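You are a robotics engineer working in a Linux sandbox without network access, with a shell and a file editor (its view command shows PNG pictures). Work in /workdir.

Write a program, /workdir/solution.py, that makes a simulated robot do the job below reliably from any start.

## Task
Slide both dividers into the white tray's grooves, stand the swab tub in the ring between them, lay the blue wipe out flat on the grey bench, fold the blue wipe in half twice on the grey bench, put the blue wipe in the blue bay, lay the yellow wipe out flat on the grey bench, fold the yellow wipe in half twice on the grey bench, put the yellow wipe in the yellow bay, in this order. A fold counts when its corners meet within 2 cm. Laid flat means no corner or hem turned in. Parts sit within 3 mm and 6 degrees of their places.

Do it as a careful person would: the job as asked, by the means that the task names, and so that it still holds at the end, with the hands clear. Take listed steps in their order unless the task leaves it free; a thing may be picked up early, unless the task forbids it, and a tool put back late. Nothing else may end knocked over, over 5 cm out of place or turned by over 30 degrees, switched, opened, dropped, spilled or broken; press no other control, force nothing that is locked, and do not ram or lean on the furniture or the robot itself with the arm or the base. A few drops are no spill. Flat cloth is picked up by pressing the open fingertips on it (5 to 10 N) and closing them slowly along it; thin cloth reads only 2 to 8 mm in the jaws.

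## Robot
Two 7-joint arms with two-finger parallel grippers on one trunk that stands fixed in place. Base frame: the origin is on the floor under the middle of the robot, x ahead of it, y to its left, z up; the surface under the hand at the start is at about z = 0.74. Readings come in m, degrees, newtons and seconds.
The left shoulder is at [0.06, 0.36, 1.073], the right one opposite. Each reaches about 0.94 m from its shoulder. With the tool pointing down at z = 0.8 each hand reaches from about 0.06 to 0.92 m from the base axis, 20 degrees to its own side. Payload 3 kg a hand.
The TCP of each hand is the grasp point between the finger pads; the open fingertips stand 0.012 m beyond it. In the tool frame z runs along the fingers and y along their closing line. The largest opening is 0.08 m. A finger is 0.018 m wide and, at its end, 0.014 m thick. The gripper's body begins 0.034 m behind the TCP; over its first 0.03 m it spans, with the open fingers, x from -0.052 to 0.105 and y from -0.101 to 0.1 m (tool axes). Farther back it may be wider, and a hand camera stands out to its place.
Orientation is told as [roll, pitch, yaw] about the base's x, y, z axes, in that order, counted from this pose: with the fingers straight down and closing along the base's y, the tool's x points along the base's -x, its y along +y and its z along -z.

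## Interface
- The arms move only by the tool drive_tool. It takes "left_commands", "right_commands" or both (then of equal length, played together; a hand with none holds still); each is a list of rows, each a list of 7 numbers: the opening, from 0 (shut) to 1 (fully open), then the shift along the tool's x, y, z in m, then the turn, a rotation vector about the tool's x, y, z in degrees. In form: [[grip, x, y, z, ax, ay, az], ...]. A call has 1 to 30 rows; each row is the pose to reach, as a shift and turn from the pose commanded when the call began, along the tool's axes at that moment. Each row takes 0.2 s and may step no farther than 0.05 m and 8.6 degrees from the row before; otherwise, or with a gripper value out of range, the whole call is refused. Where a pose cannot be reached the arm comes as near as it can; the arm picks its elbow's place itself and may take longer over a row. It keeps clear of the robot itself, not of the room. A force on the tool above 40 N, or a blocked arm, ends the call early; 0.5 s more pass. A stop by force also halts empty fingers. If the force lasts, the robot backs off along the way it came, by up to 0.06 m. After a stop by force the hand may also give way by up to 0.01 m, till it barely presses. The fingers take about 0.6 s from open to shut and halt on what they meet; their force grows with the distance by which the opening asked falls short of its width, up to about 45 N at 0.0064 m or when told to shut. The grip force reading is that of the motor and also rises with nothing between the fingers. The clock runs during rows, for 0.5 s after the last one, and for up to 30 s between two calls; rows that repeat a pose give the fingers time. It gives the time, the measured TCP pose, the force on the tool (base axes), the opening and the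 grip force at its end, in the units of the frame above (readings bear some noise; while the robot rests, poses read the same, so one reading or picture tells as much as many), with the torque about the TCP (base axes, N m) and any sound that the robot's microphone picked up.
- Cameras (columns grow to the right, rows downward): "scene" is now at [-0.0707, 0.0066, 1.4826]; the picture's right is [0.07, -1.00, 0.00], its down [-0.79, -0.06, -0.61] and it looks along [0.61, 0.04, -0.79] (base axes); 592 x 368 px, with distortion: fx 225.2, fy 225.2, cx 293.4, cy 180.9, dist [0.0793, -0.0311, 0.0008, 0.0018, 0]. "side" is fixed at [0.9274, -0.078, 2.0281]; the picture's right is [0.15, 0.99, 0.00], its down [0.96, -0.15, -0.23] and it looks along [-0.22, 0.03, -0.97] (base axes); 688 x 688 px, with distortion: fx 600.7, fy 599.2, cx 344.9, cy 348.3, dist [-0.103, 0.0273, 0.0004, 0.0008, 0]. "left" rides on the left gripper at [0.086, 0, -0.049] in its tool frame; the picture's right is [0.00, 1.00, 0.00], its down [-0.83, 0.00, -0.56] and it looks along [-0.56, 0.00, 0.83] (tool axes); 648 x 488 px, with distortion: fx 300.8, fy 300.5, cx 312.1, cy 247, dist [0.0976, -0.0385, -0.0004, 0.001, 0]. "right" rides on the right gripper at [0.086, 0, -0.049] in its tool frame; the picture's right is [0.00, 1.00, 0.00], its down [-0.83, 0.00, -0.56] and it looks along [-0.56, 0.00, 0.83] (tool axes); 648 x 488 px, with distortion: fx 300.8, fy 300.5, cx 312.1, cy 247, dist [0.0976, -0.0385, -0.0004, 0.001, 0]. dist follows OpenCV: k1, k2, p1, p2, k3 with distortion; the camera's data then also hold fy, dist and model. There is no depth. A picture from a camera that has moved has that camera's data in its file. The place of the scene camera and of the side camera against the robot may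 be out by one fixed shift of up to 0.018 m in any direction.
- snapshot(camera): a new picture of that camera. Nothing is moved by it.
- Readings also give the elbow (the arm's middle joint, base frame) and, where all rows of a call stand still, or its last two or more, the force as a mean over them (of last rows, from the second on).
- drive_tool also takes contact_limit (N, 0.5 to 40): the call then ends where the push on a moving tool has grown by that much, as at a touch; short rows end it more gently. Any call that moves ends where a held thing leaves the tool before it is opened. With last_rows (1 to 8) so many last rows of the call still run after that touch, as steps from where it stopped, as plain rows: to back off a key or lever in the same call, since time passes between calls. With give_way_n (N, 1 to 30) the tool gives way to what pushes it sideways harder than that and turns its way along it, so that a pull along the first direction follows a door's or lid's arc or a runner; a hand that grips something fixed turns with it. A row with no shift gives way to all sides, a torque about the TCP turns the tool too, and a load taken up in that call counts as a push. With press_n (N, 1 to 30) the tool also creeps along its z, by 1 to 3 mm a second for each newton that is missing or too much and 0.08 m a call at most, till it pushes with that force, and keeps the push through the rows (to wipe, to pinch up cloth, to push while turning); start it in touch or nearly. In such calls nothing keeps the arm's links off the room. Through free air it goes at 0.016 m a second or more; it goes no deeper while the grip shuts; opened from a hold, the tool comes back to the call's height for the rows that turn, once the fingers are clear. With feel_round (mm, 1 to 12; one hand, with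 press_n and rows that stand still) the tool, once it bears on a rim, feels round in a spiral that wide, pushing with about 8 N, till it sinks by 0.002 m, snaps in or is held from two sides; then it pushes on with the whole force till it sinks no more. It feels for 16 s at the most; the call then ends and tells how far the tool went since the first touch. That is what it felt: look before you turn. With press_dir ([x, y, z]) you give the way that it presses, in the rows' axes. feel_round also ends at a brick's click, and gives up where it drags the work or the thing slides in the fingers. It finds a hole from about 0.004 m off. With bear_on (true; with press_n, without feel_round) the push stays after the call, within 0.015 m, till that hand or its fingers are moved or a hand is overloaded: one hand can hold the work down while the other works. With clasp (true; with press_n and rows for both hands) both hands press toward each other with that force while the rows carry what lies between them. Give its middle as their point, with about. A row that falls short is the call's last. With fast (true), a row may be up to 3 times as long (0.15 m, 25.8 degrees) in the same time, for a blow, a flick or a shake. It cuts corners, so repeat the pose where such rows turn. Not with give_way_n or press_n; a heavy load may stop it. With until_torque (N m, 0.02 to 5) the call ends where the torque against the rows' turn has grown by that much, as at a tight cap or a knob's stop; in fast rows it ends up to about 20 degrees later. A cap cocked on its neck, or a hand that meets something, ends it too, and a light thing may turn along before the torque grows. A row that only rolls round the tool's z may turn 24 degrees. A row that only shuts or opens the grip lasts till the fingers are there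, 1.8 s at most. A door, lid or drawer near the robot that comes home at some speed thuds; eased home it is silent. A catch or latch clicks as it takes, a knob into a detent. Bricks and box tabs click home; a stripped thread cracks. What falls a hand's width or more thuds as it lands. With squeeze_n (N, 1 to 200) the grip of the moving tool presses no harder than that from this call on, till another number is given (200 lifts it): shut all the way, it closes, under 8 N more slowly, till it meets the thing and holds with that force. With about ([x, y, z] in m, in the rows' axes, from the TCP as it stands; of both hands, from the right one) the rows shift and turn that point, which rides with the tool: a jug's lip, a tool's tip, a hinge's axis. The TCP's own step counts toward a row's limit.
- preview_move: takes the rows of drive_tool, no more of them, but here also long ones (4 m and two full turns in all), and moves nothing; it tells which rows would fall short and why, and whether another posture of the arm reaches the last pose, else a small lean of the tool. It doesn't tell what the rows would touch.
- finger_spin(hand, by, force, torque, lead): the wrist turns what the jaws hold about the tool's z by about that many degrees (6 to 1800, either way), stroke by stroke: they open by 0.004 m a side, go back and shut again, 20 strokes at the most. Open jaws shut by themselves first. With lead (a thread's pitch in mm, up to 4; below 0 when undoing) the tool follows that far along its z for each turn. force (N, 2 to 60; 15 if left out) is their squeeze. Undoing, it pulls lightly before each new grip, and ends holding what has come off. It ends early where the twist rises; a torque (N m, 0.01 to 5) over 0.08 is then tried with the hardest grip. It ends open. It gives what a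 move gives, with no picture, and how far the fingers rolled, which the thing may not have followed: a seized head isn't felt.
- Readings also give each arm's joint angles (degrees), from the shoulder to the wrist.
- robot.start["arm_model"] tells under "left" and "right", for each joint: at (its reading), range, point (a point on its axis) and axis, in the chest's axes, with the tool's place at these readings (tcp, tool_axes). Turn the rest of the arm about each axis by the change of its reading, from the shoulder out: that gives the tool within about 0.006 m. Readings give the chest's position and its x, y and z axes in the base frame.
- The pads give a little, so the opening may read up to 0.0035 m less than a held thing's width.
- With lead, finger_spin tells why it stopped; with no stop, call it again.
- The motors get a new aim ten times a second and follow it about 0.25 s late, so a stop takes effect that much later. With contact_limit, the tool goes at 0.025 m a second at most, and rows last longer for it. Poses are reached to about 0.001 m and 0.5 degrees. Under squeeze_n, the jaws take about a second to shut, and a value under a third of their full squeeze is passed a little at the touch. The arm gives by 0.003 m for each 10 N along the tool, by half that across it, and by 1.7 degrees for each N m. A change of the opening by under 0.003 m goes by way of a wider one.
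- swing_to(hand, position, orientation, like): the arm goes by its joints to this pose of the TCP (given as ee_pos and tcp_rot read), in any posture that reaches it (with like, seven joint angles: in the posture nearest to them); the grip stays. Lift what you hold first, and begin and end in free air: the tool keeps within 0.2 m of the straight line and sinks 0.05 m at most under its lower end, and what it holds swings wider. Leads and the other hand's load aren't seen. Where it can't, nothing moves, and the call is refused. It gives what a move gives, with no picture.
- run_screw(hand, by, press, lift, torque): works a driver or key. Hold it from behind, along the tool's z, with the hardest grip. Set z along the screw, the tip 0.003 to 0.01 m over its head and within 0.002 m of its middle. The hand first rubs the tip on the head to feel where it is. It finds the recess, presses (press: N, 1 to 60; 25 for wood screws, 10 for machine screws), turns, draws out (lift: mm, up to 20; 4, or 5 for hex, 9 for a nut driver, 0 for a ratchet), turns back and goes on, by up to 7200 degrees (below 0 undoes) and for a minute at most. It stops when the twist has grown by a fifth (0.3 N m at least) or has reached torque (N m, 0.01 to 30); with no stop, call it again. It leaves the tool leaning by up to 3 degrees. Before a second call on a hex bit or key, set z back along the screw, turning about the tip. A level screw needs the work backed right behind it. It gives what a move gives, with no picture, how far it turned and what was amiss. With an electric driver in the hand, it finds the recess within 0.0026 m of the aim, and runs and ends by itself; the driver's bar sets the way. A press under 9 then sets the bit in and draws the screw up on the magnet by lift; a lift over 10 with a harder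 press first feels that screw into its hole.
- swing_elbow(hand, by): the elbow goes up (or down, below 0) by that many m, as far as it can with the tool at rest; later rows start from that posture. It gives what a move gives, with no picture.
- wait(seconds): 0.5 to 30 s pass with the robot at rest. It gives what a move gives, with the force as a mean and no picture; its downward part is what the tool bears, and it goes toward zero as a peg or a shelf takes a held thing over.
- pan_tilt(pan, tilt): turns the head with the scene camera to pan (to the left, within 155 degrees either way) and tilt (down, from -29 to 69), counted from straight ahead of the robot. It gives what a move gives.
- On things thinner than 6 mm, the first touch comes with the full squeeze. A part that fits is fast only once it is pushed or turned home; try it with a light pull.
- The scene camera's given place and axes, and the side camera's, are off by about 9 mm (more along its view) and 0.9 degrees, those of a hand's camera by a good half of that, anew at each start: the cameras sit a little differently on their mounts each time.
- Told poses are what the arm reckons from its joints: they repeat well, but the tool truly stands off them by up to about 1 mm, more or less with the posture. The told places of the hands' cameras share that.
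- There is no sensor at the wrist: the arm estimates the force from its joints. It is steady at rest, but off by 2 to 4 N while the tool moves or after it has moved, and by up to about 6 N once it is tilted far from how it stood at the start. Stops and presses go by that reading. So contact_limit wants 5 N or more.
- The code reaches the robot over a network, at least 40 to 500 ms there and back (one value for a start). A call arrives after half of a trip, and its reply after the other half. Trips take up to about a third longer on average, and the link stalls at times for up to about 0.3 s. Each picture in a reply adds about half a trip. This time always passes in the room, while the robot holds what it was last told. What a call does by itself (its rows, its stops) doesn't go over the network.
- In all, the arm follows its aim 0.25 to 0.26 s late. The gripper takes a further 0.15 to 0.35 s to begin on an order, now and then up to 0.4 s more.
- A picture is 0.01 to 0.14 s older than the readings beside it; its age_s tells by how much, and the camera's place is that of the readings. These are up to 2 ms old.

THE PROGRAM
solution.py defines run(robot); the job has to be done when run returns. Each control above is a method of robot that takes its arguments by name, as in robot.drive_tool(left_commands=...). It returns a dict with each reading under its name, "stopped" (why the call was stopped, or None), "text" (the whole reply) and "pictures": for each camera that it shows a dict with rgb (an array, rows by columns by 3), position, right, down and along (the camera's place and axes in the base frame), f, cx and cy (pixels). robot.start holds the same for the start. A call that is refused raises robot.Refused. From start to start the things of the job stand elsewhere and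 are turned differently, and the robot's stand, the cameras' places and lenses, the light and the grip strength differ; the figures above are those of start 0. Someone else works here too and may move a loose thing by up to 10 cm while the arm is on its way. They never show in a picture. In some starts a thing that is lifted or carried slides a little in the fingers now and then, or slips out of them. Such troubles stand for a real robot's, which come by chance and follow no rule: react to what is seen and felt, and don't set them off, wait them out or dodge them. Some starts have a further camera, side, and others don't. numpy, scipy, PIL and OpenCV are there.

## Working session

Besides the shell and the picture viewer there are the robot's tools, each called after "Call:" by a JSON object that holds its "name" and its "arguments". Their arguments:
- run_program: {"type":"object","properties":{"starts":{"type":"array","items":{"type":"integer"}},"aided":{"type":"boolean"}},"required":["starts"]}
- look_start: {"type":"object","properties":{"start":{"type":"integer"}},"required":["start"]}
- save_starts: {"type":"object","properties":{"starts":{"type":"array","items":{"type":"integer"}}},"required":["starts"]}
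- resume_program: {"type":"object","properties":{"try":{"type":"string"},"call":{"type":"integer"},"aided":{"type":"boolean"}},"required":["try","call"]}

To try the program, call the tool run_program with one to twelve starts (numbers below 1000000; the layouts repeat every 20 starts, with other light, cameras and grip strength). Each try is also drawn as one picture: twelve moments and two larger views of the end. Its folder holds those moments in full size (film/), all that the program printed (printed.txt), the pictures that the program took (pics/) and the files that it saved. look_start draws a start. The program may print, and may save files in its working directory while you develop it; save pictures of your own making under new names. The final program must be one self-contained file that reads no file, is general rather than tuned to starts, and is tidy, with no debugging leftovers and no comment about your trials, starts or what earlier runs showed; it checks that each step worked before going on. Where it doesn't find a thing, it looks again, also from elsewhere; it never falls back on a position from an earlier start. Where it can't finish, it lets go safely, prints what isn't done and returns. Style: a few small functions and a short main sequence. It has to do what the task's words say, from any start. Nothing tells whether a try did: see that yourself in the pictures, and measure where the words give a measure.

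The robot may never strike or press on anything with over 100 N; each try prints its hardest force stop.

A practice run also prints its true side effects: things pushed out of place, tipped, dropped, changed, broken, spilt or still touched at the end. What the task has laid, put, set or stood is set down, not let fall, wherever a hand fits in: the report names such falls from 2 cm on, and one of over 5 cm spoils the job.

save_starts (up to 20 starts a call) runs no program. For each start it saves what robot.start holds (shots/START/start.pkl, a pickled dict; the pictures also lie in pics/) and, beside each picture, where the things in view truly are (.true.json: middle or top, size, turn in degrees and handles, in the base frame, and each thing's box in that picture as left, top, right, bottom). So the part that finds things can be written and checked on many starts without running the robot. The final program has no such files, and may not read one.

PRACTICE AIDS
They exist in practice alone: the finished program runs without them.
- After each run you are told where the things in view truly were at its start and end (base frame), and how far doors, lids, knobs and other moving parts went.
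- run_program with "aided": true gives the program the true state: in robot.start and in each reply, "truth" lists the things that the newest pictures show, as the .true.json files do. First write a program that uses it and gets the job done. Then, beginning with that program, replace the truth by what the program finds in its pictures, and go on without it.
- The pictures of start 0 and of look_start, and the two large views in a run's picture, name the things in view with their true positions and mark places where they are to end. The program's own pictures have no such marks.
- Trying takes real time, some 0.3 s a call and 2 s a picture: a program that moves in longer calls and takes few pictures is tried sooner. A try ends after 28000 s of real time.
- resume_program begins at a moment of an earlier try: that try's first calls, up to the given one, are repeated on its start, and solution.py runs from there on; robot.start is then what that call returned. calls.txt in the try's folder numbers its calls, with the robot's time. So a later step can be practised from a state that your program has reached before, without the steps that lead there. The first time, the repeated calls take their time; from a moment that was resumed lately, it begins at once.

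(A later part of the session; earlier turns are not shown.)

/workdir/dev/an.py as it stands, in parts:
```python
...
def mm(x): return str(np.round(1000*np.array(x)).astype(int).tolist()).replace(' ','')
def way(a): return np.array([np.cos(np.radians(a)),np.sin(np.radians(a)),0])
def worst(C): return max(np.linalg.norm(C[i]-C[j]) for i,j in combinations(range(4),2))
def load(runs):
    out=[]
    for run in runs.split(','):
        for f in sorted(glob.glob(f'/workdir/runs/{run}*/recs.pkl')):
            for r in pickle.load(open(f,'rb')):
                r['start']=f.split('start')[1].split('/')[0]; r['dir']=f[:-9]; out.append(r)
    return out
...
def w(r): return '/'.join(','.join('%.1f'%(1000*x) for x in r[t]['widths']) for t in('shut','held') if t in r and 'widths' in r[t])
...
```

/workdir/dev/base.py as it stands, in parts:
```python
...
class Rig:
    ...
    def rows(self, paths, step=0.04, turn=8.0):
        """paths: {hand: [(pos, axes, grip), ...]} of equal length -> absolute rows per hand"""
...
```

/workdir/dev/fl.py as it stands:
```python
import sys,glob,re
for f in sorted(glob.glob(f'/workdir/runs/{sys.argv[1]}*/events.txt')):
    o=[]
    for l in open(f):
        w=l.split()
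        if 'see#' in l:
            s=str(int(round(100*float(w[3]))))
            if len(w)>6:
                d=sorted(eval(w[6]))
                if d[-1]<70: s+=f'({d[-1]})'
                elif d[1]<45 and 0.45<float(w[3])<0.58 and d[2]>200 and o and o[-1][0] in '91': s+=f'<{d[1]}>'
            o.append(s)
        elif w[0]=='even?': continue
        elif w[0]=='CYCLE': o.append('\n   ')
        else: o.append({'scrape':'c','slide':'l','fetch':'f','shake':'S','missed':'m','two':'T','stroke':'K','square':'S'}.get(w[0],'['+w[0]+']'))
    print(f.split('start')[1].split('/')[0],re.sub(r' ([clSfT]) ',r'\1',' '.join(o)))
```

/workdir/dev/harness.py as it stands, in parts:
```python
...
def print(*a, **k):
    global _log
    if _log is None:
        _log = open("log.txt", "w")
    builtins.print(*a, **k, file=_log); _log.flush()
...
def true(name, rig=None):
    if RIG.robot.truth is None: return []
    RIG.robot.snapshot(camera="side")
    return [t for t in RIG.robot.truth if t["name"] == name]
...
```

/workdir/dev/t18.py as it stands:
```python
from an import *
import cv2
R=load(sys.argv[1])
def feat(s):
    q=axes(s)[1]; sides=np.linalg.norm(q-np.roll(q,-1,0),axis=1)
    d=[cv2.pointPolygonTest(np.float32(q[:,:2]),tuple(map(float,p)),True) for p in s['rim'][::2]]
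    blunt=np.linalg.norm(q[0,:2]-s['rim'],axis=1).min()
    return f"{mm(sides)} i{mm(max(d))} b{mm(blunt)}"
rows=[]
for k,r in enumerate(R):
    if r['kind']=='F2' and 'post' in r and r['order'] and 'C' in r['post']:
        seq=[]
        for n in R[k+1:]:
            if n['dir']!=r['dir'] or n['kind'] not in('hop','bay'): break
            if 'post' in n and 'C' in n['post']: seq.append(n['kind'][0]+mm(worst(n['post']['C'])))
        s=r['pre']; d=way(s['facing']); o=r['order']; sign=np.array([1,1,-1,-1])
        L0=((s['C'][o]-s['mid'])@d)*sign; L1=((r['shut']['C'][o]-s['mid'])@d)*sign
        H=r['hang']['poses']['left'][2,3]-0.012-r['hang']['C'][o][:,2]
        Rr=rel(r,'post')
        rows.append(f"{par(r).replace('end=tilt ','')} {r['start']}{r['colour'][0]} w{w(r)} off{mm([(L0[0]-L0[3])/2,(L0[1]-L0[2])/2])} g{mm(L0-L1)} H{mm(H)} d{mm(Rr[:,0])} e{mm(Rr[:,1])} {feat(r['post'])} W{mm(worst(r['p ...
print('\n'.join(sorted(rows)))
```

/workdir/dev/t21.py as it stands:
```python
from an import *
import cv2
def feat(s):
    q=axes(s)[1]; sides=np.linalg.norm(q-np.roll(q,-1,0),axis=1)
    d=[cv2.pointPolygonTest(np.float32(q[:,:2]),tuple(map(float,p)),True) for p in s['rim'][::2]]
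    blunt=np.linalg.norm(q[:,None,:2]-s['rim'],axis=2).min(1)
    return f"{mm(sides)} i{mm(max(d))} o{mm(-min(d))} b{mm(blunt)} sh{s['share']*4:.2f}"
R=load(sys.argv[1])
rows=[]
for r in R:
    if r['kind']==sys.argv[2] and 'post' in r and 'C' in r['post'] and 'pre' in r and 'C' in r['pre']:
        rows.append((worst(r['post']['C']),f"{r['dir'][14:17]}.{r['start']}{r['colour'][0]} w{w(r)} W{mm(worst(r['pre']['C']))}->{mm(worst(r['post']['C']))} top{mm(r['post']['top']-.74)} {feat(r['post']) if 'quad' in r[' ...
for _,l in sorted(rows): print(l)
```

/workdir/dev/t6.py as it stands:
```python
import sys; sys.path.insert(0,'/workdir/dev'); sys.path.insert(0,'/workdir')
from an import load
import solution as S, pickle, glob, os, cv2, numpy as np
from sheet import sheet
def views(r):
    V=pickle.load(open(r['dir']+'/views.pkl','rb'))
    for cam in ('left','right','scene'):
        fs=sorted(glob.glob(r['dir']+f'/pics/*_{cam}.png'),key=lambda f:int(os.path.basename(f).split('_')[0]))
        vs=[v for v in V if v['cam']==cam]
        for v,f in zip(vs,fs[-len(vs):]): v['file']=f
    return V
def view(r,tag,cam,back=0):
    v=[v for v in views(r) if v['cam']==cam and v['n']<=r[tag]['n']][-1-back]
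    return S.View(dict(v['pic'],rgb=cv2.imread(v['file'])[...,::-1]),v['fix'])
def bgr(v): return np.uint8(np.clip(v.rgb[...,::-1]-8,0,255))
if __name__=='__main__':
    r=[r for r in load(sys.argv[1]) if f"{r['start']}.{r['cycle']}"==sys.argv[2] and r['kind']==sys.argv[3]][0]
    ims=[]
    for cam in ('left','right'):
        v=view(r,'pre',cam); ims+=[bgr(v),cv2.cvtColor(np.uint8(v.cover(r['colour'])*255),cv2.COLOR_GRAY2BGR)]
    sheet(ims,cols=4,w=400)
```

```bash
cd /workdir/dev; python3 t18.py 068 | cut -c1-220; python3 t21.py 068 bay | cut -c1-220; python3 fl.py 068 | tail -30 | cut -c1-200; grep -c swing_to ../runs/068_*/log.txt | tr '\n' ' '
```

```text
op=52 force=6 rise=4 span=28 160b w3.2,3.2 off[1,-1] g[23,22,9,21] H[99,101,115,93] d[7,7,24] e[-1,-3,-19] [125,119,128,143] i13 b17 W31 b28
op=52 force=6 rise=4 span=28 161y w7.8,3.6 off[0,-3] g[21,21,21,21] H[101,100,112,101] d[-2,-2,9] e[2,-3,-6] [126,124,125,129] i7 b9 W15 b24
op=52 force=6 rise=4 span=28 162b w3.7,3.2 off[-1,5] g[21,12,21,22] H[100,124,103,97] d[3,23,3] e[5,-38,-1] [133,122,122,142] i16 b19 W48 b45
op=52 force=6 rise=4 span=28 163y w4.1,3.5 off[-1,-3] g[24,23,15,23] H[99,98,119,102] d[-2,-3,17] e[6,2,-15] [133,121,121,142] i17 b22 W29 b21
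op=52 force=6 rise=4 span=28 164y w3.8,3.0 off[1,-2] g[24,23,30,31] H[99,96,97,92] d[4,2,5] e[-5,-8,3] [131,122,123,122] i4 b2 W12 b13
op=52 force=6 rise=4 span=28 165b w3.4,3.4 off[0,3] g[23,14,21,23] H[99,124,101,98] d[2,25,1] e[-4,-26,-5] [130,122,124,146] i17 b22 W36 b30
op=52 force=6 rise=4 span=28 166y w4.4,3.4 off[0,-2] g[24,22,24,23] H[100,102,105,100] d[4,4,6] e[-1,-3,-2] [127,119,123,127] i4 b3 W10 b9
op=52 force=6 rise=4 span=28 167b w4.2,6.1 off[2,0] g[26,22,24,23] H[101,109,100,91] d[5,15,9] e[0,-9,1] [126,109,127,127] i5 b7 W20 b18
op=52 force=6 rise=4 span=28 171y w9.0,4.6 off[1,-1] g[26,26,19,19] H[98,98,104,98] d[-6,-3,3] e[24,17,1] [146,134,124,109] i17 b5 W25 b19
op=52 force=6 rise=4 span=28 172y w4.3,3.6 off[1,-2] g[23,22,25,24] H[100,101,104,100] d[0,-1,3] e[3,-2,-1] [127,119,124,126] i3 b3 W7 b15
op=52 force=6 rise=4 span=28 177y w3.6,3.4 off[0,-4] g[24,22,10,27] H[97,100,124,104] d[-6,-4,17] e[11,5,-14] [140,123,121,143] i18 b26 W35 b32
op=52 force=6 rise=4 span=28 178y w7.5,3.9 off[1,0] g[23,23,21,22] H[98,101,104,100] d[2,3,6] e[0,-3,-2] [125,124,124,111] i4 b3 W13 b10
op=70 force=6 rise=7 span=28 160y w5.3,3.8 off[0,-3] g[34,34,25,28] H[89,90,104,100] d[-8,-8,8] e[3,-2,3] [127,121,126,131] i3 b3 W17 b25
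op=70 force=6 rise=7 span=28 161b w5.0,5.3 off[0,-3] g[23,23,28,32] H[100,101,105,91] d[9,10,9] e[17,11,-4] [143,134,122,126] i14 b3 W21 b24
op=70 force=6 rise=7 span=28 162y w4.8,4.4 off[0,0] g[25,24,23,23] H[97,100,101,98] d[3,6,3] e[10,8,-1] [130,118,120,126] i8 b3 W14 b100
op=70 force=6 rise=7 span=28 163b w5.5,5.2 off[-1,-4] g[24,23,26,26] H[98,98,104,98] d[-2,-1,5] e[2,0,1] [124,123,123,126] i2 b2 W8 b22
op=70 force=6 rise=7 span=28 164b w4.9,3.0 off[2,0] g[23,23,28,30] H[99,103,98,91] d[14,18,13] e[4,2,-6] [129,124,124,128] i5 b5 W18 b24
op=70 force=6 rise=7 span=28 165y w4.3,3.4 off[0,-2] g[23,23,24,25] H[102,104,105,102] d[3,3,3] e[2,-3,-2] [126,120,125,125] i4 b1 W7 b11
op=70 force=6 rise=7 span=28 166b w4.9,3.6 off[0,3] g[31,31,22,23] H[96,103,103,98] d[0,6,3] e[16,12,-2] [142,127,124,127] i13 b6 W18 b22
op=70 force=6 rise=7 span=28 167y w4.2,4.5 off[1,-2] g[25,25,25,23] H[98,102,104,99] d[2,3,3] e[-4,-4,0] [120,119,125,119] i7 b1 W13 b13
op=70 force=6 rise=7 span=28 171b w4.6,3.8 off[0,-2] g[25,25,26,38] H[92,94,106,89] d[1,4,17] e[-4,-4,-5] [124,124,123,132] i3 b4 W20 b17
op=70 force=6 rise=7 span=28 172b w5.0,3.6 off[0,2] g[38,39,35,35] H[89,94,92,86] d[3,8,2] e[3,3,-4] [129,125,123,127] i4 b2 W9 b10
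op=70 force=6 rise=7 span=28 177b w4.2,3.5 off[-1,-4] g[36,36,19,24] H[89,90,115,98] d[-6,-7,18] e[7,5,-11] [133,125,125,138] i15 b20 W30 b27
op=70 force=6 rise=7 span=28 178b w3.9,3.6 off[0,2] g[24,19,34,35] H[101,116,89,85] d[20,33,3] e[-11,-21,-5] [134,123,123,143] i12 b18 W39 b33
068.166y w5.3 W10->9 top25 [126,122,124,122] i4 o2 b[2,5,6,4] sh1.03
068.178y w5.4 W13->10 top24 [123,132,129,115] i10 o3 b[0,2,11,2] sh1.05
068.172b w5.3 W9->10 top22 [122,123,124,125] i2 o2 b[1,3,2,2] sh1.03
068.165y w5.3 W7->11 top25 [131,128,123,121] i9 o5 b[3,9,10,3] sh1.06
068.164y w4.9 W12->13 top20 [125,129,123,132] i9 o2 b[1,9,2,10] sh1.08
068.167y w5.1 W13->13 top23 [118,117,135,133] i15 o2 b[0,2,3,20] sh1.05
068.172y w7.0 W7->15 top21 [128,139,127,122] i13 o4 b[1,17,3,6] sh1.10
068.171b w5.2 W20->17 top21 [126,128,122,118] i7 o5 b[3,11,4,2] sh1.02
068.167b w4.8 W20->18 top27 [136,119,125,116] i5 o5 b[1,7,2,2] sh1.04
068.171y w5.2 W25->19 top27 [140,132,123,121] i14 o2 b[1,18,1,2] sh1.10
068.163y w7.0 W29->21 top19 [138,119,128,130] i9 o3 b[8,7,1,2] sh1.11
068.163b w6.7 W8->22 top25 [113,130,136,116] i14 o5 b[5,3,18,2] sh1.02
068.166b w5.3 W18->22 top22 [139,132,122,123] i17 o4 b[1,22,1,1] sh1.09
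068.161b w5.6 W21->24 top23 [133,133,130,128] i7 o2 b[3,8,9,2] sh1.14
068.161y w6.4 W15->24 top19 [128,139,127,126] i11 o5 b[10,7,14,1] sh1.11
068.164b w4.9 W18->24 top23 [124,125,140,119] i10 o2 b[1,1,13,3] sh1.08
068.160y w3.2 W17->25 top18 [128,136,128,132] i12 o3 b[0,13,4,3] sh1.14
068.177b w5.6 W30->27 top19 [131,131,123,127] i9 o5 b[12,7,5,3] sh1.09
068.160b w6.3 W31->28 top21 [123,138,125,129] i10 o7 b[12,4,8,1] sh1.11
068.165b w6.2 W36->30 top21 [129,124,131,140] i14 o3 b[17,1,11,2] sh1.13
068.177y w6.2 W35->32 top19 [125,134,135,123] i10 o11 b[10,3,13,10] sh1.12
068.178b w4.8 W39->33 top18 [137,122,120,131] i14 o4 b[17,2,0,1] sh1.08
068.162b w6.2 W48->45 top30 [134,139,131,127] i10 o3 b[5,14,2,11] sh1.16
068.162y w5.3 W14->100 top29 [111,132,144,136] i19 o12 b[2,23,24,21] sh1.10
162 
    38f58c59T68c73c98 50<28>l51 27(48) 
    46f98l98S101 51<5>l51 25(14)
163 
    32f66c97S101 51<5>l51 26(8) 
    44f83c88c100S101c101 51<5>l51 27(29)
164 
    35f52c55T62c90c97S98 50<4>l50 27(18) 
    41f78c88c99 50<6>l50 26(12)
165 
    36f40c79c98 m 97c98S98 51<6>l51 28(36) 
    40f79c96c99S100 51<6>l51 26(7)
166 
    35f38c83c88c99S100 51<4>l51 28(18) 
    38f80c84c99S100 51<6>l51 26(10)
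167 
    37f40c56c76c99S101 51<5>l51 25(20) 
    40f79c84c99S101 50<9>l50 24(13)
171 
    31f42c57c70c80c94c100 51<7>l51 27(20) 
    35f81c95c100S101 51<10>l51 27(25)
172 
    35f43c69c97S100 50<6>l50 27(9) 
    38f77c97 50<6>l50 26(7)
177 
    33f41c51c97l97S98 51<5>l51 28(30) 
    36f89c97c94c100S101 51<7>l51 28(35)
178 
    31f41c44T76c97c96 K 96S97S98 51<9>l50 28(39) 
    42f81c85c98S100 50<9>l51 25(13)
../runs/068_start160/log.txt:3 ../runs/068_start161/log.txt:2 ../runs/068_start162/log.txt:3 ../runs/068_start163/log.txt:2 ../runs/068_start164/log.txt:4 ../runs/068_start165/log.txt:2 ../runs/068_start166/log.txt:2 ../runs/068_start167/log.txt:2 ../runs/068_start171/log.txt:2 ../runs/068_start172/log.txt:2 ../runs/068_start177/log.txt:3 ../runs/068_start178/log.txt:4 
```

```bash
cd /workdir; for v in 1 2 3 4 5; do echo "== v$v"; cat src_v$v/[c-e]_*.py 2>/dev/null | grep -A1 "^def " | grep -v "^--" | paste - - | sed 's/(.*):\s*/ /' | cut -c1-150 | grep -i -E "fold|corner|bay|flap|half|over"; done; for f in x_cl5 x_cl6 x_cl7 x_cl8 x_f2 x_one x_air x_mid x_b1 x_b2 x_b3 x_b4; do echo "== $f $(wc -l < dev/$f.py)"; grep "^def " dev/$f.py | tr '\n' ' ' | cut -c1-300; echo; done
```

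```text
== v1
def raised """The poses with the fingertips that high over a wipe."""
def abreast """Both hands back to back, each half from the middle and turned in by its toe."""
def approach """Brings the hands over the poses, keeping low where they come near the trunk."""
def pull """Slides a corner along a path, so that it ends pointing outward."""
def hem_to_take """The neighbouring corners, left and right, that are best to lift the wipe by."""
def spread """Lifts the wipe by two neighbouring corners and trails it out flat toward the robot."""
def fetch """Slides the wipe to the work place by a corner, first toward the robot and so clear of the other wipe."""
def midline """The ends, left and right, of the line to fold along."""
def fold """Lifts the wipe by its midline so that the halves hang together, and lays them down."""
def even_up """Pushes on the open edge of the folded wipe, so that the layers that stick out go back."""
def put_in_bay """Pinches the folded wipe at its middle and sets it down in its bay."""
== v2
def raised """The poses with the fingertips that high over a wipe."""
def abreast """Both hands back to back, each half from the middle and turned in by its toe."""
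def approach """Brings the hands over the poses, keeping low where they come near the trunk."""
def pull """Slides a corner along a path, so that it ends pointing outward."""
def hem_to_take """The neighbouring corners, left and right, that are best to lift the wipe by."""
def spread """Lifts the wipe by two neighbouring corners and trails it out flat toward the robot."""
def trail """Slides one side of the wipe over the bench's edge and back, which hangs and scrapes its folds out."""
def fetch """Slides the wipe to the work place by a corner, first toward the robot and so clear of the other wipe."""
def fold_once 
def fold_again 
def put_in_bay """Takes the folded wipe by its spine and trails it over the tray's wall into its bay."""
== v3
def raised """The poses with the fingertips that high over a wipe."""
def abreast """Both hands back to back, each half from the middle and turned in by its toe."""
def approach """Brings the hands over the poses, keeping low where they come near the trunk."""
def scrape """Slides one side of the wipe over the bench's edge and back, which hangs and scrapes its folds out."""
def shake_out """Lifts the wipe by its top layer, so that its folds fall open, and trails it down again."""
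== v4
def raised """The poses with the fingertips that high over a wipe."""
def abreast """Both hands back to back, each half from the middle and turned in by its toe."""
def approach """Brings the hands over the poses, keeping low where they come near the trunk."""
def scrape """Slides one side of the wipe over the bench's edge and back, which hangs and scrapes its folds out."""
def shake_out """Lifts the wipe by its top layer, so that its folds fall open, and trails it down again."""
== v5
def raised """The poses with the fingertips that high over a wipe."""
def abreast """Both hands back to back, each half from the middle and turned in by its toe."""
def approach """Brings the hands over the poses, keeping low where they come near the trunk."""
def scrape """Slides one side of the wipe over the bench's edge and back, which hangs and scrapes its folds out."""
def shake_out """Lifts the wipe by its top layer, so that its folds fall open, and trails it down again."""
== x_cl5 25
def experiment(rig): 

== x_cl6 10
def experiment(rig): 

== x_cl7 19
def experiment(rig): 

== x_cl8 16
def experiment(rig): 

== x_f2 35
def jog(rig, depth, ang, opening, off): def roll(rig, inset, h, by, side=0): def experiment(rig): 

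== x_one 52
def lay(rig, hand, end, yaw, back, path, step=0.015): def fold2(rig, tray, opening, force, lead=0.0, off=0.0, hand="left"): def to_bay(rig, tray, s=0.025, colour="blue"): def experiment(rig): 

== x_air 26
def experiment(rig): 

== x_mid 64
def mism(rig, pairs): def quiet_pinch(rig, poses, opening, z): def trials(rig, where, pairs, variants, lean, z, theta2, end): def experiment(rig): 

== x_b1 121
def pick(*a): def fold_once(rig, colour, tray, shape): def done(rig, colour, tray, limit): def fold_again(rig, colour, tray, shape): def open_first(shape): def edge_of(quad, side): def dab(rig, colour, tray, shape, depth=0.006, run=0.02): def comb(rig, colour, tray, shape, side): def hop(rig, colour

== x_b2 142
def pick(*a): def held(rig, poses): def fold_once(rig, colour, tray, shape): def done(rig, colour, tray): def fold_again(rig, colour, tray, shape, **kw): def take_by_spine(rig, shape, p): def hop(rig, colour, tray, shape, **kw): def put_in_bay(rig, colour, tray, shape, **kw): def find_wipe(rig, colo

== x_b3 32
def open_first(shape): def around(rig, colour, tray, shape, **kw): 

== x_b4 147
def pick(*a): def held(rig, poses, **kw): def done(rig, colour, tray): def fold_once(rig, colour, tray, shape): def fold_again(rig, colour, tray, shape, **kw): def take_by_corner(rig, shape, outward, p): def set_down(rig, poses, back, floor, behind): def tidy(rig, colour, tray, shape, **kw): def put
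```

```bash
cd /workdir/dev; python3 t11.py 068 bay | cut -c1-250 | grep -E "162y|163b|161y|160y|172y|166y|164b"; cat an.py t11.py; grep -n "BAY\|bay" ../runs/068_start162/log.txt | head; tail -22 ../runs/068_start162/log.txt | cut -c1-250 | sed 's/ ey.*j\[[^]]*\]//'
```

```text
import pickle,sys,glob,numpy as np
from itertools import combinations
def mm(x): return str(np.round(1000*np.array(x)).astype(int).tolist()).replace(' ','')
def way(a): return np.array([np.cos(np.radians(a)),np.sin(np.radians(a)),0])
def worst(C): return max(np.linalg.norm(C[i]-C[j]) for i,j in combinations(range(4),2))
def load(runs):
    out=[]
    for run in runs.split(','):
        for f in sorted(glob.glob(f'/workdir/runs/{run}*/recs.pkl')):
            for r in pickle.load(open(f,'rb')):
                r['start']=f.split('start')[1].split('/')[0]; r['dir']=f[:-9]; out.append(r)
    return out
def axes(s):
    q=s['quad']; q=np.roll(q,-np.linalg.norm(q-np.median(s['C'],0),axis=1).argmin(),0)
    if 'back' in s: return np.array([s['back'],np.cross(s['back'],[0,0,1]),[0,0,1]]),q
    e=q[2]-q[3]; e/=np.linalg.norm(e); return np.array([np.cross(e,[0,0,1]),e,[0,0,1]]),q
def rel(r,tag,A=None):
    s=r[tag]; C=s['C'][r['order']]
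    if A is None: A=axes(s)[0] if 'quad' in s else np.eye(3)
    return (C-C[3])[:3]@A.T
def stack(r,tag,A=None):
    if tag not in r or 'C' not in r[tag] or not r['order']: return '-'
    R=rel(r,tag,A); s=r[tag]
    t=f"d{mm(R[:,0])} e{mm(R[:,1])} z{mm(R[:,2])} W{mm(worst(s['C']))}"
    if tag=='post':
        t+=f" top{mm(s['top']-.74)}"
        if 'quad' in s: q=axes(s)[1]; t+=" "+mm(np.linalg.norm(q-np.roll(q,-1,0),axis=1))
    return t
def w(r): return '/'.join(','.join('%.1f'%(1000*x) for x in r[t]['widths']) for t in('shut','held') if t in r and 'widths' in r[t])
def pre(r):
    s=r['pre'];C=s['C']; d,e=way(s['facing']),way(s['facing']+90)
    return mm([((C[i]+C[j]-2*s['mid'])@d,(C[i]-C[j])@e) for i,j in r['pairs']]) if r['pairs'] else '?'
def prs(r,t):
    return mm([(r[t]['C'][i]-r[t]['C'][j])[:2] for i,j in r['pairs']])+' W'+mm(max(np.linalg.norm(r[t]['C'][i]-r[t]['C'][j]) for i,j in r['pairs'])) if t in r and r['pairs'] else '-'
def par(r): return ' '.join(f"{k}={v*1000:g}" if isinstance(v,float) and abs(v)<.5 else f"{k}={v}" for k,v in r['par'].items())
if __name__=='__main__':
    R=load(sys.argv[1])
    for kind in sys.argv[2:]:
        print('==',kind)
        for r in sorted([r for r in R if r['kind']==kind and 'pre' in r],key=lambda r:[str(v) for v in r['par'].values()]):
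            h=f"{r['start']}.{r['cycle']} {par(r)} w{w(r)}"
            if kind=='F1': print(h,'pre',pre(r),*(['open',prs(r,'open')] if 'open' in r else []),'->',prs(r,'post'),'top'+mm(r['post']['top']-.74) if 'post' in r else '')
            elif kind[:2]=='F2': print(h,'pre',pre(r),*[t+mm(-rel(r,t)[:,2]) for t in ('hang','held') if t in r and r['order'] and 'C' in r[t]],'->',stack(r,'post'))
            else: print(h,stack(r,'pre'),'->',stack(r,'post'))
from t6 import *
from an import worst
R=[r for r in load(sys.argv[1]) if r['kind'] in sys.argv[2].split(',') and 'post' in r and 'C' in r['post'] and (len(sys.argv)<4 or f"{r['start']}.{r['cycle']}" in sys.argv[3:])]
ims=[]
for r in sorted(R,key=lambda r:-worst(r['post']['C']))[:24]:
    v=view(r,'post','right'); C=r['post']['C']; m=np.median(C,0)
    p=v.pixels(m[None])[0]; im=bgr(v)
    crop=cv2.getRectSubPix(im,(110,110),(float(p[0]),float(p[1])))
    g=np.float32(crop); g=np.uint8(np.clip(g*230/np.percentile(g,99),0,255))
    g=cv2.resize(g,(330,330),interpolation=cv2.INTER_CUBIC)
    for q in (v.pixels(C)-p+55)*3: cv2.circle(g,tuple(np.int32(q)),2,(0,0,255),-1)
    cv2.putText(g,f"{r['start']}.{r['cycle']} {r['kind']} W{1000*worst(C):.0f}",(4,16),0,0.6,(0,0,0),2)
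    ims.append(g)
sheet(ims,cols=6,w=260)
[254] t463.1  r:[0.352,0.0436,0.7724][0.0,-0.1,141.9] F[0.4,0.4,0.7] w0.08
[255] t464.7  r:[0.3542,0.0432,0.7515][0.1,-0.1,141.3] F[1.1,-0.1,3.2] w0.0798
[256] t465.4  r:[0.3541,0.0432,0.7515][0.1,-0.1,141.4] F[1.8,-0.4,2.8] w0.0798
[257] t467.6  r:[0.3534,0.044,0.7516][0.2,0.0,141.5] F[0.6,0.8,0.9] w0.0644  !! stopped in row 3 (right hand): the force on the tool passed its limit at 40 N (the readings are from after the stop); the commanded pose
[258] t470.7  r:[0.3536,0.0438,0.7519][0.1,0.0,141.4] F[0.5,0.3,0.8] w0.0055
[259] t472.2  r:[0.3537,0.0438,0.752][0.1,0.1,141.4] F[0.3,0.3,0.5] w0.0053
[260] t473.1  r:[0.3537,0.0438,0.752][0.1,0.1,141.4] F[0.3,0.3,0.5] w0.0053
[261] snap side #48
[262] t475.9  r:[0.3998,0.0067,0.9133][0.0,0.0,141.9] F[1.4,0.7,-1.5] w0.0051
[263] t482.5  r:[0.6465,-0.4175,1.0043][-0.1,0.2,-45.4] F[0.7,0.1,0.2] w0.0041
[264] t486.2  r:[0.6789,-0.4499,0.7785][0.1,-25.3,-45.5] F[0.2,1.5,-0.5] w0.0041
[265] t488.4  r:[0.6789,-0.4495,0.7786][0.1,-25.3,-45.5] F[0.3,1.4,-1.2] w0.0352
[266] t491.3  r:[0.6398,-0.4093,0.834][-0.2,0.0,-45.4] F[0.9,-0.8,-1.3] w0.0522
[267] snap side #49
[268] t492.8  r:[0.6398,-0.4093,0.834][-0.2,0.0,-45.3] F[0.8,-0.9,-1.1] w0.0
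[269] t499.3  r:[0.6784,-0.4486,0.7927][0.3,0.3,-45.3] F[0.4,-0.5,-1.7] w0.0
[270] t502.7  r:[0.686,-0.4576,0.8138][0.3,0.2,-45.3] F[0.8,-0.7,-1.1] w0.0
[271] t505.4  r:[0.6948,-0.4077,0.9511][-0.4,18.1,-0.2] F[0.4,-0.1,-0.6] w0.0
[272] snap right #50
EV     even? 2 0.274 [144,136,111,132] 18 24
[273] t506.9  r:[0.5602,-0.36,0.9304][0.2,-0.2,0.0] F[2.1,-0.3,-0.5] w0.0
real 958 elbows [0.426, -0.3742]
```

```bash
cd /workdir/dev; cat > t24.py <<'E'
from an import *
R=load(sys.argv[1]); rows={}
for k,r in enumerate(R):
    if r['kind']=='F2' and 'post' in r and r.get('order') and 'C' in r['post'] and 'shut' in r and 'C' in r['shut']:
        s=r['pre']; d=way(s['facing']); o=r['order']; sign=np.array([1,1,-1,-1])
        L0=((s['C'][o]-s['mid'])@d)*sign
        off=1000*np.array([(L0[0]-L0[3])/2,(L0[1]-L0[2])/2]); op=round(1000*r['par'].get('op',0))
        op={68:70,72:70}.get(op,op)
        rows.setdefault((op,int(np.digitize(abs(off[1]),[1.0,1.7,2.5]))),[]).append(round(1000*worst(r['post']['C'])))
for k in sorted(rows): print(k,sorted(rows[k]))
E
python3 t24.py 050,051,052,053,054,061,065,068; sed -n 1,35p x_f2.py
```

```text
(0, 0) [15, 16, 23]
(0, 2) [19, 20, 24]
(0, 3) [16, 17, 19, 20, 20, 21, 33]
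(37, 2) [13]
(37, 3) [20, 63, 72]
(43, 0) [14]
(43, 1) [88]
(43, 2) [17, 21, 72]
(43, 3) [14, 49, 65, 81, 91]
(52, 0) [13, 20]
(52, 1) [25, 31]
(52, 2) [7, 10, 12]
(52, 3) [15, 29, 35, 36, 48]
(60, 0) [13, 16]
(60, 1) [8]
(60, 3) [19, 21, 34]
(63, 0) [7, 7, 8, 9, 11, 12, 12, 17, 21, 21, 22, 25]
(63, 1) [6, 14, 14, 39]
(63, 2) [12, 18, 18, 21, 33, 36, 38, 41]
(63, 3) [18, 21, 21, 22, 23, 28, 35, 41]
(64, 1) [17, 20, 21, 28]
(64, 2) [6, 10, 11, 14, 25, 27]
(64, 3) [12, 17, 18, 19, 20, 23, 25, 27, 29, 29, 30, 30, 35]
(70, 0) [7, 7, 8, 9, 11, 13, 13, 13, 14, 14, 16, 18, 23, 26]
(70, 1) [7, 10, 19, 20, 21]
(70, 2) [9, 10, 12, 13, 17, 20, 34, 39]
(70, 3) [7, 8, 8, 17, 17, 18, 21, 30, 32]
(71, 1) [10, 12]
(71, 2) [16, 17, 22, 28]
(71, 3) [14, 16, 17, 18, 19, 23, 26]
(77, 0) [13, 18]
(77, 1) [22, 24]
(77, 2) [21]
(77, 3) [17, 18, 19, 29, 31]

def jog(rig, depth, ang, opening, off):
    t = true("blue wipe")[0]; C = np.array(t["own_corners"]); u = way(ang)
    tip = C[np.argmax(C @ u)]
    p = {"left": tool(tip + 0.02 * u + off * way(ang + 90), wrap(ang + 45, 180) - 45)}
    approach(rig, p, opening)
    rig.follow(raised(p, 0.01)); rig.follow(raised(p, -0.0017), step=0.005)
    rig.move("left", shifted(rig.pose("left"), -(0.011 + depth) * u), step=0.005)
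    mark("bay", 0, "pushed")
    rig.move("left", shifted(rig.pose("left"), 0.02 * u + 0.003 * UP), step=0.01)
    lift_off(rig, p)
    mark("bay", 0, "jogged", mm(np.array(true("blue wipe")[0]["centre"]) - t["centre"]))

def roll(rig, inset, h, by, side=0):
    t = true("blue wipe")[0]; C = np.array(t["corners"]); m = np.array(t["centre"])
    p = {"left": tool([np.sort(C[:, 0])[:2].mean() + inset, m[1], 0], 0)}
    approach(rig, p, 0.055, 0.035)
    rig.follow(raised(p, h), step=0.008)
    z = rig.place("left")[2]
    rig.move("left", shifted(rig.pose("left"), [by, side, 0]), step=0.003)
    lift_off(rig, p, 0.035)
    mark("bay", 0, inset, h, z, by, side, mm(np.array(true("blue wipe")[0]["centre"]) - m))

def experiment(rig):
    tray = resumed(rig)
    V.update(colour="blue", order=[0, 3, 2, 1])
    mark("bay", 0, "start")
    roll(rig, 0.02, 0.008, -0.01)
    roll(rig, 0.02, 0.005, -0.01)
    roll(rig, 0.02, 0.003, -0.01)
    roll(rig, 0.02, 0.005, 0.01)
    roll(rig, 0.02, 0.005, 0, -0.008)
    roll(rig, 0.08, 0.005, -0.01)
    roll(rig, 0.08, 0.003, -0.01)
    note(open("events.txt").read())
```

```bash
cd /workdir/dev; cat > t25.py <<'E'
from an import *
R=load(sys.argv[1]); rows=[]
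for r in R:
    if r['kind']=='bay' and 'post' in r and 'C' in r['post'] and r['order'] and worst(r['pre']['C'])<0.0185:
        o=r['order']; out=[]
        for t in ('pre','shut','off','post'):
            s=r[t]; b=s['back']; A=np.array([b,np.cross([0,0,1],b),[0,0,1]])
            if t in('pre','shut'): O=r['shut']['poses']['right'][:3,3]*[1,1,0]+[0,0,0.74]
            else: O=r['off']['poses']['right'][:3,3]*[1,1,0]+0.055*b+[0,0,0.744]
            P=(s['C'][o]-O)@A.T
            out.append(f"{t} a{mm(P[:,0])} s{mm(P[:,1])} z{mm(P[:,2])} W{mm(worst(s['C']))}")
        rows.append((worst(r['post']['C']),f"{r['dir'][14:17]}.{r['start']}{r['colour'][0]} w{w(r)} "+' | '.join(out)))
for _,l in sorted(rows): print(l.replace('[',' ').replace(']',''))
E
python3 t25.py 061,068; python3 -c "
import json;print([t for t in json.load(open('/workdir/shots/0/pics/000_scene.true.json')) if 'tray' in t['name'] or 'bay' in t['name']])" 2>&1 | cut -c1-900; python3 t11.py 068 bay
```

```text
061.167b w6.1 pre a 21,25,26,24 s 0,5,4,-3 z 7,3,2,3 W8 | shut a 13,18,18,17 s 5,9,3,-2 z 32,23,16,15 W19 | off a 28,32,31,32 s 4,1,1,-1 z 26,18,14,13 W14 | post a 32,35,36,35 s -1,4,3,-1 z 8,4,3,2 W7
061.163b w5.2 pre a 22,24,21,23 s 0,3,-2,-2 z 7,5,3,1 W7 | shut a 14,18,14,16 s 0,1,0,-1 z 29,17,15,14 W15 | off a 23,26,24,28 s -4,-4,-7,-2 z 29,22,20,12 W18 | post a 26,30,28,28 s -11,-6,-10,-12 z 10,5,4,3 W8
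061.171y w6.1 pre a 24,21,23,22 s -1,2,0,-2 z 7,4,2,1 W6 | shut a 21,15,18,14 s 0,2,-4,-4 z 27,9,14,1 W27 | off a 26,26,28,28 s -2,2,2,1 z 14,9,7,1 W13 | post a 28,29,28,29 s -1,3,4,2 z 9,6,5,1 W9
068.166y w5.3 pre a 23,21,23,20 s 3,4,5,0 z 10,4,1,1 W10 | shut a 15,13,15,13 s -6,7,0,0 z 30,19,20,6 W25 | off a 24,27,28,28 s -9,-6,-7,-7 z 24,14,13,5 W20 | post a 27,28,30,31 s -10,-7,-9,-12 z 12,9,7,4 W9
061.170y w5.8 pre a 24,21,23,20 s -1,3,1,-3 z 7,4,1,1 W7 | shut a 18,14,18,11 s -4,2,-1,2 z 32,15,18,3 W30 | off a 24,28,29,26 s -10,-7,-5,-7 z 22,11,11,1 W21 | post a 28,30,30,28 s -11,-6,-5,-8 z 10,6,5,1 W9
061.161b w5.3 pre a 24,26,21,22 s -4,3,2,-2 z 9,4,3,1 W9 | shut a 15,19,17,17 s 1,3,0,-2 z 22,12,11,12 W11 | off a 25,30,28,31 s 3,7,5,5 z 25,13,10,8 W18 | post a 30,33,32,33 s -2,5,5,2 z 11,6,4,3 W10
068.178y w5.4 pre a 21,20,23,20 s -2,1,2,-3 z 13,4,1,1 W13 | shut a 16,14,16,7 s 1,2,-2,0 z 33,21,22,7 W27 | off a 25,24,25,21 s -13,-8,-9,-13 z 23,18,16,1 W22 | post a 27,28,27,24 s -11,-9,-7,-15 z 10,7,5,1 W10
061.169y w5.0 pre a 22,20,21,18 s 0,4,7,1 z 12,3,2,1 W12 | shut a 17,12,13,8 s 0,2,1,-1 z 32,13,7,1 W32 | off a 21,21,21,19 s 5,5,4,1 z 29,18,6,1 W28 | post a 27,26,26,25 s 6,6,9,1 z 10,3,1,1 W10
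068.172b w5.3 pre a 21,25,15,17 s -2,1,1,-3 z 6,4,3,1 W9 | shut a 9,12,10,11 s -1,8,2,1 z 30,27,15,8 W22 | off a 16,22,15,19 s 6,6,12,10 z 36,34,13,11 W26 | post a 29,32,22,24 s 0,5,5,-2 z 7,5,3,2 W10
061.168y w5.4 pre a 22,20,21,20 s -9,-2,2,-2 z 13,12,4,3 W14 | shut a 15,7,15,14 s 0,5,-2,0 z 29,30,14,8 W23 | off a 21,21,27,22 s -17,-19,-25,-22 z 35,34,20,11 W25 | post a 24,29,31,30 s -27,-23,-26,-27 z 13,12,7,4 W11
068.165y w5.3 pre a 24,21,22,21 s 1,4,4,0 z 7,3,2,1 W7 | shut a 18,13,17,13 s -6,2,2,-2 z 30,14,11,1 W30 | off a 28,28,31,29 s -16,-15,-9,-17 z 23,11,11,1 W22 | post a 30,31,34,32 s -19,-17,-15,-22 z 11,7,6,1 W11
061.168y w6.5 pre a 22,21,23,21 s -2,4,1,-2 z 12,4,1,1 W12 | shut a 17,16,18,15 s -2,3,-1,3 z 25,19,19,7 W19 | off a 24,28,31,31 s -5,-1,-1,-6 z 24,16,13,1 W24 | post a 28,31,33,33 s -8,-3,-2,-7 z 11,6,5,1 W11
061.161y w5.6 pre a 24,19,26,22 s 3,2,-1,-2 z 12,5,2,1 W12 | shut a 17,16,20,14 s -4,-1,3,2 z 30,20,18,1 W30 | off a 22,22,26,21 s 8,11,16,16 z 31,24,19,1 W31 | post a 28,28,32,30 s 12,12,15,10 z 12,7,6,1 W11
068.164y w4.9 pre a 19,15,25,20 s 4,5,-1,-2 z 11,5,2,1 W12 | shut a 13,11,15,13 s -1,3,2,1 z 29,21,17,1 W28 | off a 23,24,34,32 s 4,8,6,13 z 35,24,19,1 W36 | post a 32,31,41,36 s 11,13,8,16 z 12,6,5,1 W13
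068.167y w5.1 pre a 23,23,26,24 s 0,1,-2,-4 z 13,4,3,1 W13 | shut a 14,16,21,18 s 7,-2,-3,4 z 36,24,16,1 W35 | off a 27,29,32,36 s 2,7,3,10 z 30,18,15,1 W31 | post a 34,35,36,39 s 8,11,9,14 z 11,9,8,1 W13
061.163y w6.7 pre a 19,24,24,21 s -6,4,5,-6 z 8,5,3,1 W14 | shut a 15,16,19,9 s -1,7,3,-2 z 24,21,15,6 W19 | off a 22,27,27,23 s -13,-3,0,-13 z 10,5,3,1 W16 | post a 23,29,29,24 s -16,-5,-3,-16 z 8,4,3,1 W15
068.172y w7.0 pre a 23,19,23,21 s -1,2,4,1 z 7,4,2,1 W7 | shut a 23,18,18,13 s 0,1,4,4 z 25,13,9,1 W26 | off a 32,30,32,28 s 4,1,2,2 z 15,6,3,1 W15 | post a 36,37,41,41 s 2,0,-4,-7 z 12,6,5,1 W15
061.170b w5.1 pre a 15,17,23,19 s -5,-7,9,-5 z 10,4,6,1 W17 | shut a 12,12,20,7 s -1,-1,1,-1 z 22,16,13,5 W18 | off a 18,21,28,23 s -11,-13,-4,-11 z 18,12,11,1 W18 | post a 21,23,32,26 s -15,-17,-5,-15 z 8,5,5,1 W15
061.166y w6.7 pre a 21,19,26,24 s 2,6,1,-1 z 11,5,2,1 W11 | shut a 15,14,17,15 s -3,3,3,-3 z 29,20,11,4 W25 | off a 23,26,31,33 s -9,-8,0,-7 z 18,12,8,1 W19 | post a 25,28,33,35 s -9,-8,-4,-11 z 13,9,6,1 W16
061.166b w5.3 pre a 19,21,24,22 s 5,4,8,-3 z 15,10,8,1 W16 | shut a 15,15,17,10 s 1,4,3,0 z 32,22,12,5 W28 | off a 21,23,27,29 s -5,-9,-4,-11 z 32,25,16,1 W33 | post a 26,29,32,32 s -10,-10,-5,-14 z 15,11,8,1 W16
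061.169y w5.3 pre a 19,23,26,24 s 3,6,12,-5 z 11,11,2,3 W17 | shut a 16,18,19,10 s 0,-1,3,0 z 29,20,8,2 W28 | off a 17,23,28,23 s -5,2,0,-7 z 32,25,11,2 W31 | post a 22,27,31,26 s -5,-1,-5,-17 z 11,8,2,4 W16
061.165b w5.9 pre a 22,23,26,21 s -1,1,7,-8 z 11,8,6,1 W17 | shut a 20,18,20,9 s 1,-2,-6,-1 z 29,19,9,3 W28 | off a 24,23,27,18 s -11,-7,-11,-4 z 32,27,11,4 W30 | post a 27,28,30,28 s -10,-9,-11,-21 z 14,9,7,1 W17
061.168b w6.7 pre a 23,24,26,26 s -5,1,10,0 z 7,5,4,1 W16 | shut a 19,18,20,15 s -6,0,8,0 z 25,18,22,8 W18 | off a 25,27,35,31 s -17,-10,-12,-27 z 19,14,11,1 W22 | post a 26,29,35,31 s -21,-15,-14,-31 z 9,7,5,1 W18
061.165y w6.2 pre a 20,25,24,26 s -10,6,-10,-10 z 9,4,3,1 W17 | shut a 13,16,12,11 s -2,3,-2,-1 z 17,18,4,0 W19 | off a 21,27,29,29 s -16,-2,-11,-11 z 15,14,4,1 W17 | post a 25,30,31,32 s -17,0,-13,-14 z 8,5,3,1 W18
061.167y w5.1 pre a 24,23,25,25 s -6,5,-2,-1 z 12,4,2,1 W14 | shut a 16,3,20,18 s -8,3,1,2 z 26,25,20,4 W26 | off a 33,31,36,37 s 18,25,13,17 z 22,22,16,1 W23 | post a 37,30,39,41 s 18,30,18,19 z 14,15,10,1 W21
061.162y w5.7 pre a 15,16,27,26 s 1,5,-1,-8 z 11,4,4,1 W17 | shut a 6,11,18,18 s 7,1,3,-3 z 33,24,18,17 W22 | off a 18,19,31,31 s -5,-7,-11,-14 z 31,20,14,9 W27 | post a 21,24,34,33 s -8,-5,-14,-20 z 14,7,2,1 W21
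068.163b w6.7 pre a 21,21,26,21 s -4,-2,2,-1 z 7,4,3,1 W8 | shut a 15,14,19,7 s -6,-2,5,-1 z 27,16,14,4 W25 | off a 21,21,24,15 s 1,0,0,-5 z 35,24,22,12 W24 | post a 25,24,26,20 s -7,-7,-4,13 z 6,1,1,1 W22
068.166b w5.3 pre a 24,25,13,12 s -2,5,12,9 z 5,1,2,1 W18 | shut a 14,21,9,9 s 2,-5,1,-1 z 9,4,1,1 W14 | off a 27,28,13,15 s -5,-13,-3,-12 z 12,5,3,1 W19 | post a 36,36,20,19 s -18,-24,-11,-9 z 13,2,2,1 W22
068.161y w6.4 pre a 23,20,27,24 s -10,-6,3,-7 z 8,4,2,1 W15 | shut a 22,15,22,16 s -7,3,6,-4 z 24,14,12,4 W21 | off a 27,27,37,33 s -14,-6,5,-14 z 32,16,10,1 W32 | post a 31,31,40,38 s -20,-14,3,-15 z 8,6,6,1 W24
068.164b w4.9 pre a 25,26,17,12 s -2,3,5,-8 z 2,1,1,1 W18 | shut a 24,18,9,6 s -7,-1,0,0 z 28,25,9,0 W34 | off a 30,25,17,12 s -5,1,1,9 z 36,32,11,1 W42 | post a 37,34,21,17 s 0,3,5,14 z 1,1,1,1 W24
061.162b w4.6 pre a 25,26,25,20 s -1,3,5,1 z 7,4,2,1 W8 | shut a 15,18,18,18 s 0,0,1,0 z 20,9,8,1 W19 | off a 25,26,28,36 s 3,22,10,-8 z 23,24,8,2 W38 | post a 29,32,31,36 s -6,12,14,-10 z 14,13,4,1 W25
068.160y w3.2 pre a 11,8,24,16 s -10,-6,0,-3 z 7,5,2,1 W17 | shut a 3,-1,15,7 s -1,1,0,0 z 27,25,19,3 W24 | off a 14,15,36,31 s -3,0,9,2 z 21,17,17,1 W26 | post a 16,17,38,33 s -2,0,9,-1 z 10,9,11,1 W25
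068.162y w5.3 pre a 26,27,19,17 s -3,1,6,3 z 10,2,3,1 W14 | shut a 18,23,19,18 s -2,-7,0,1 z 18,5,1,1 W17 | off a 23,26,16,-11 s -8,-2,28,-68 z 24,4,1,1 W100 | post a 24,32,26,-11 s -14,-7,26,-67 z 8,2,1,1 W100
Traceback (most recent call last):
  File "<string>", line 2, in <module>
    import json;print([t for t in json.load(open('/workdir/shots/0/pics/000_scene.true.json')) if 'tray' in t['name'] or 'bay' in t['name']])
                                                                                                            ~^^^^^^^^
TypeError: string indices must be integers, not 'str'
```

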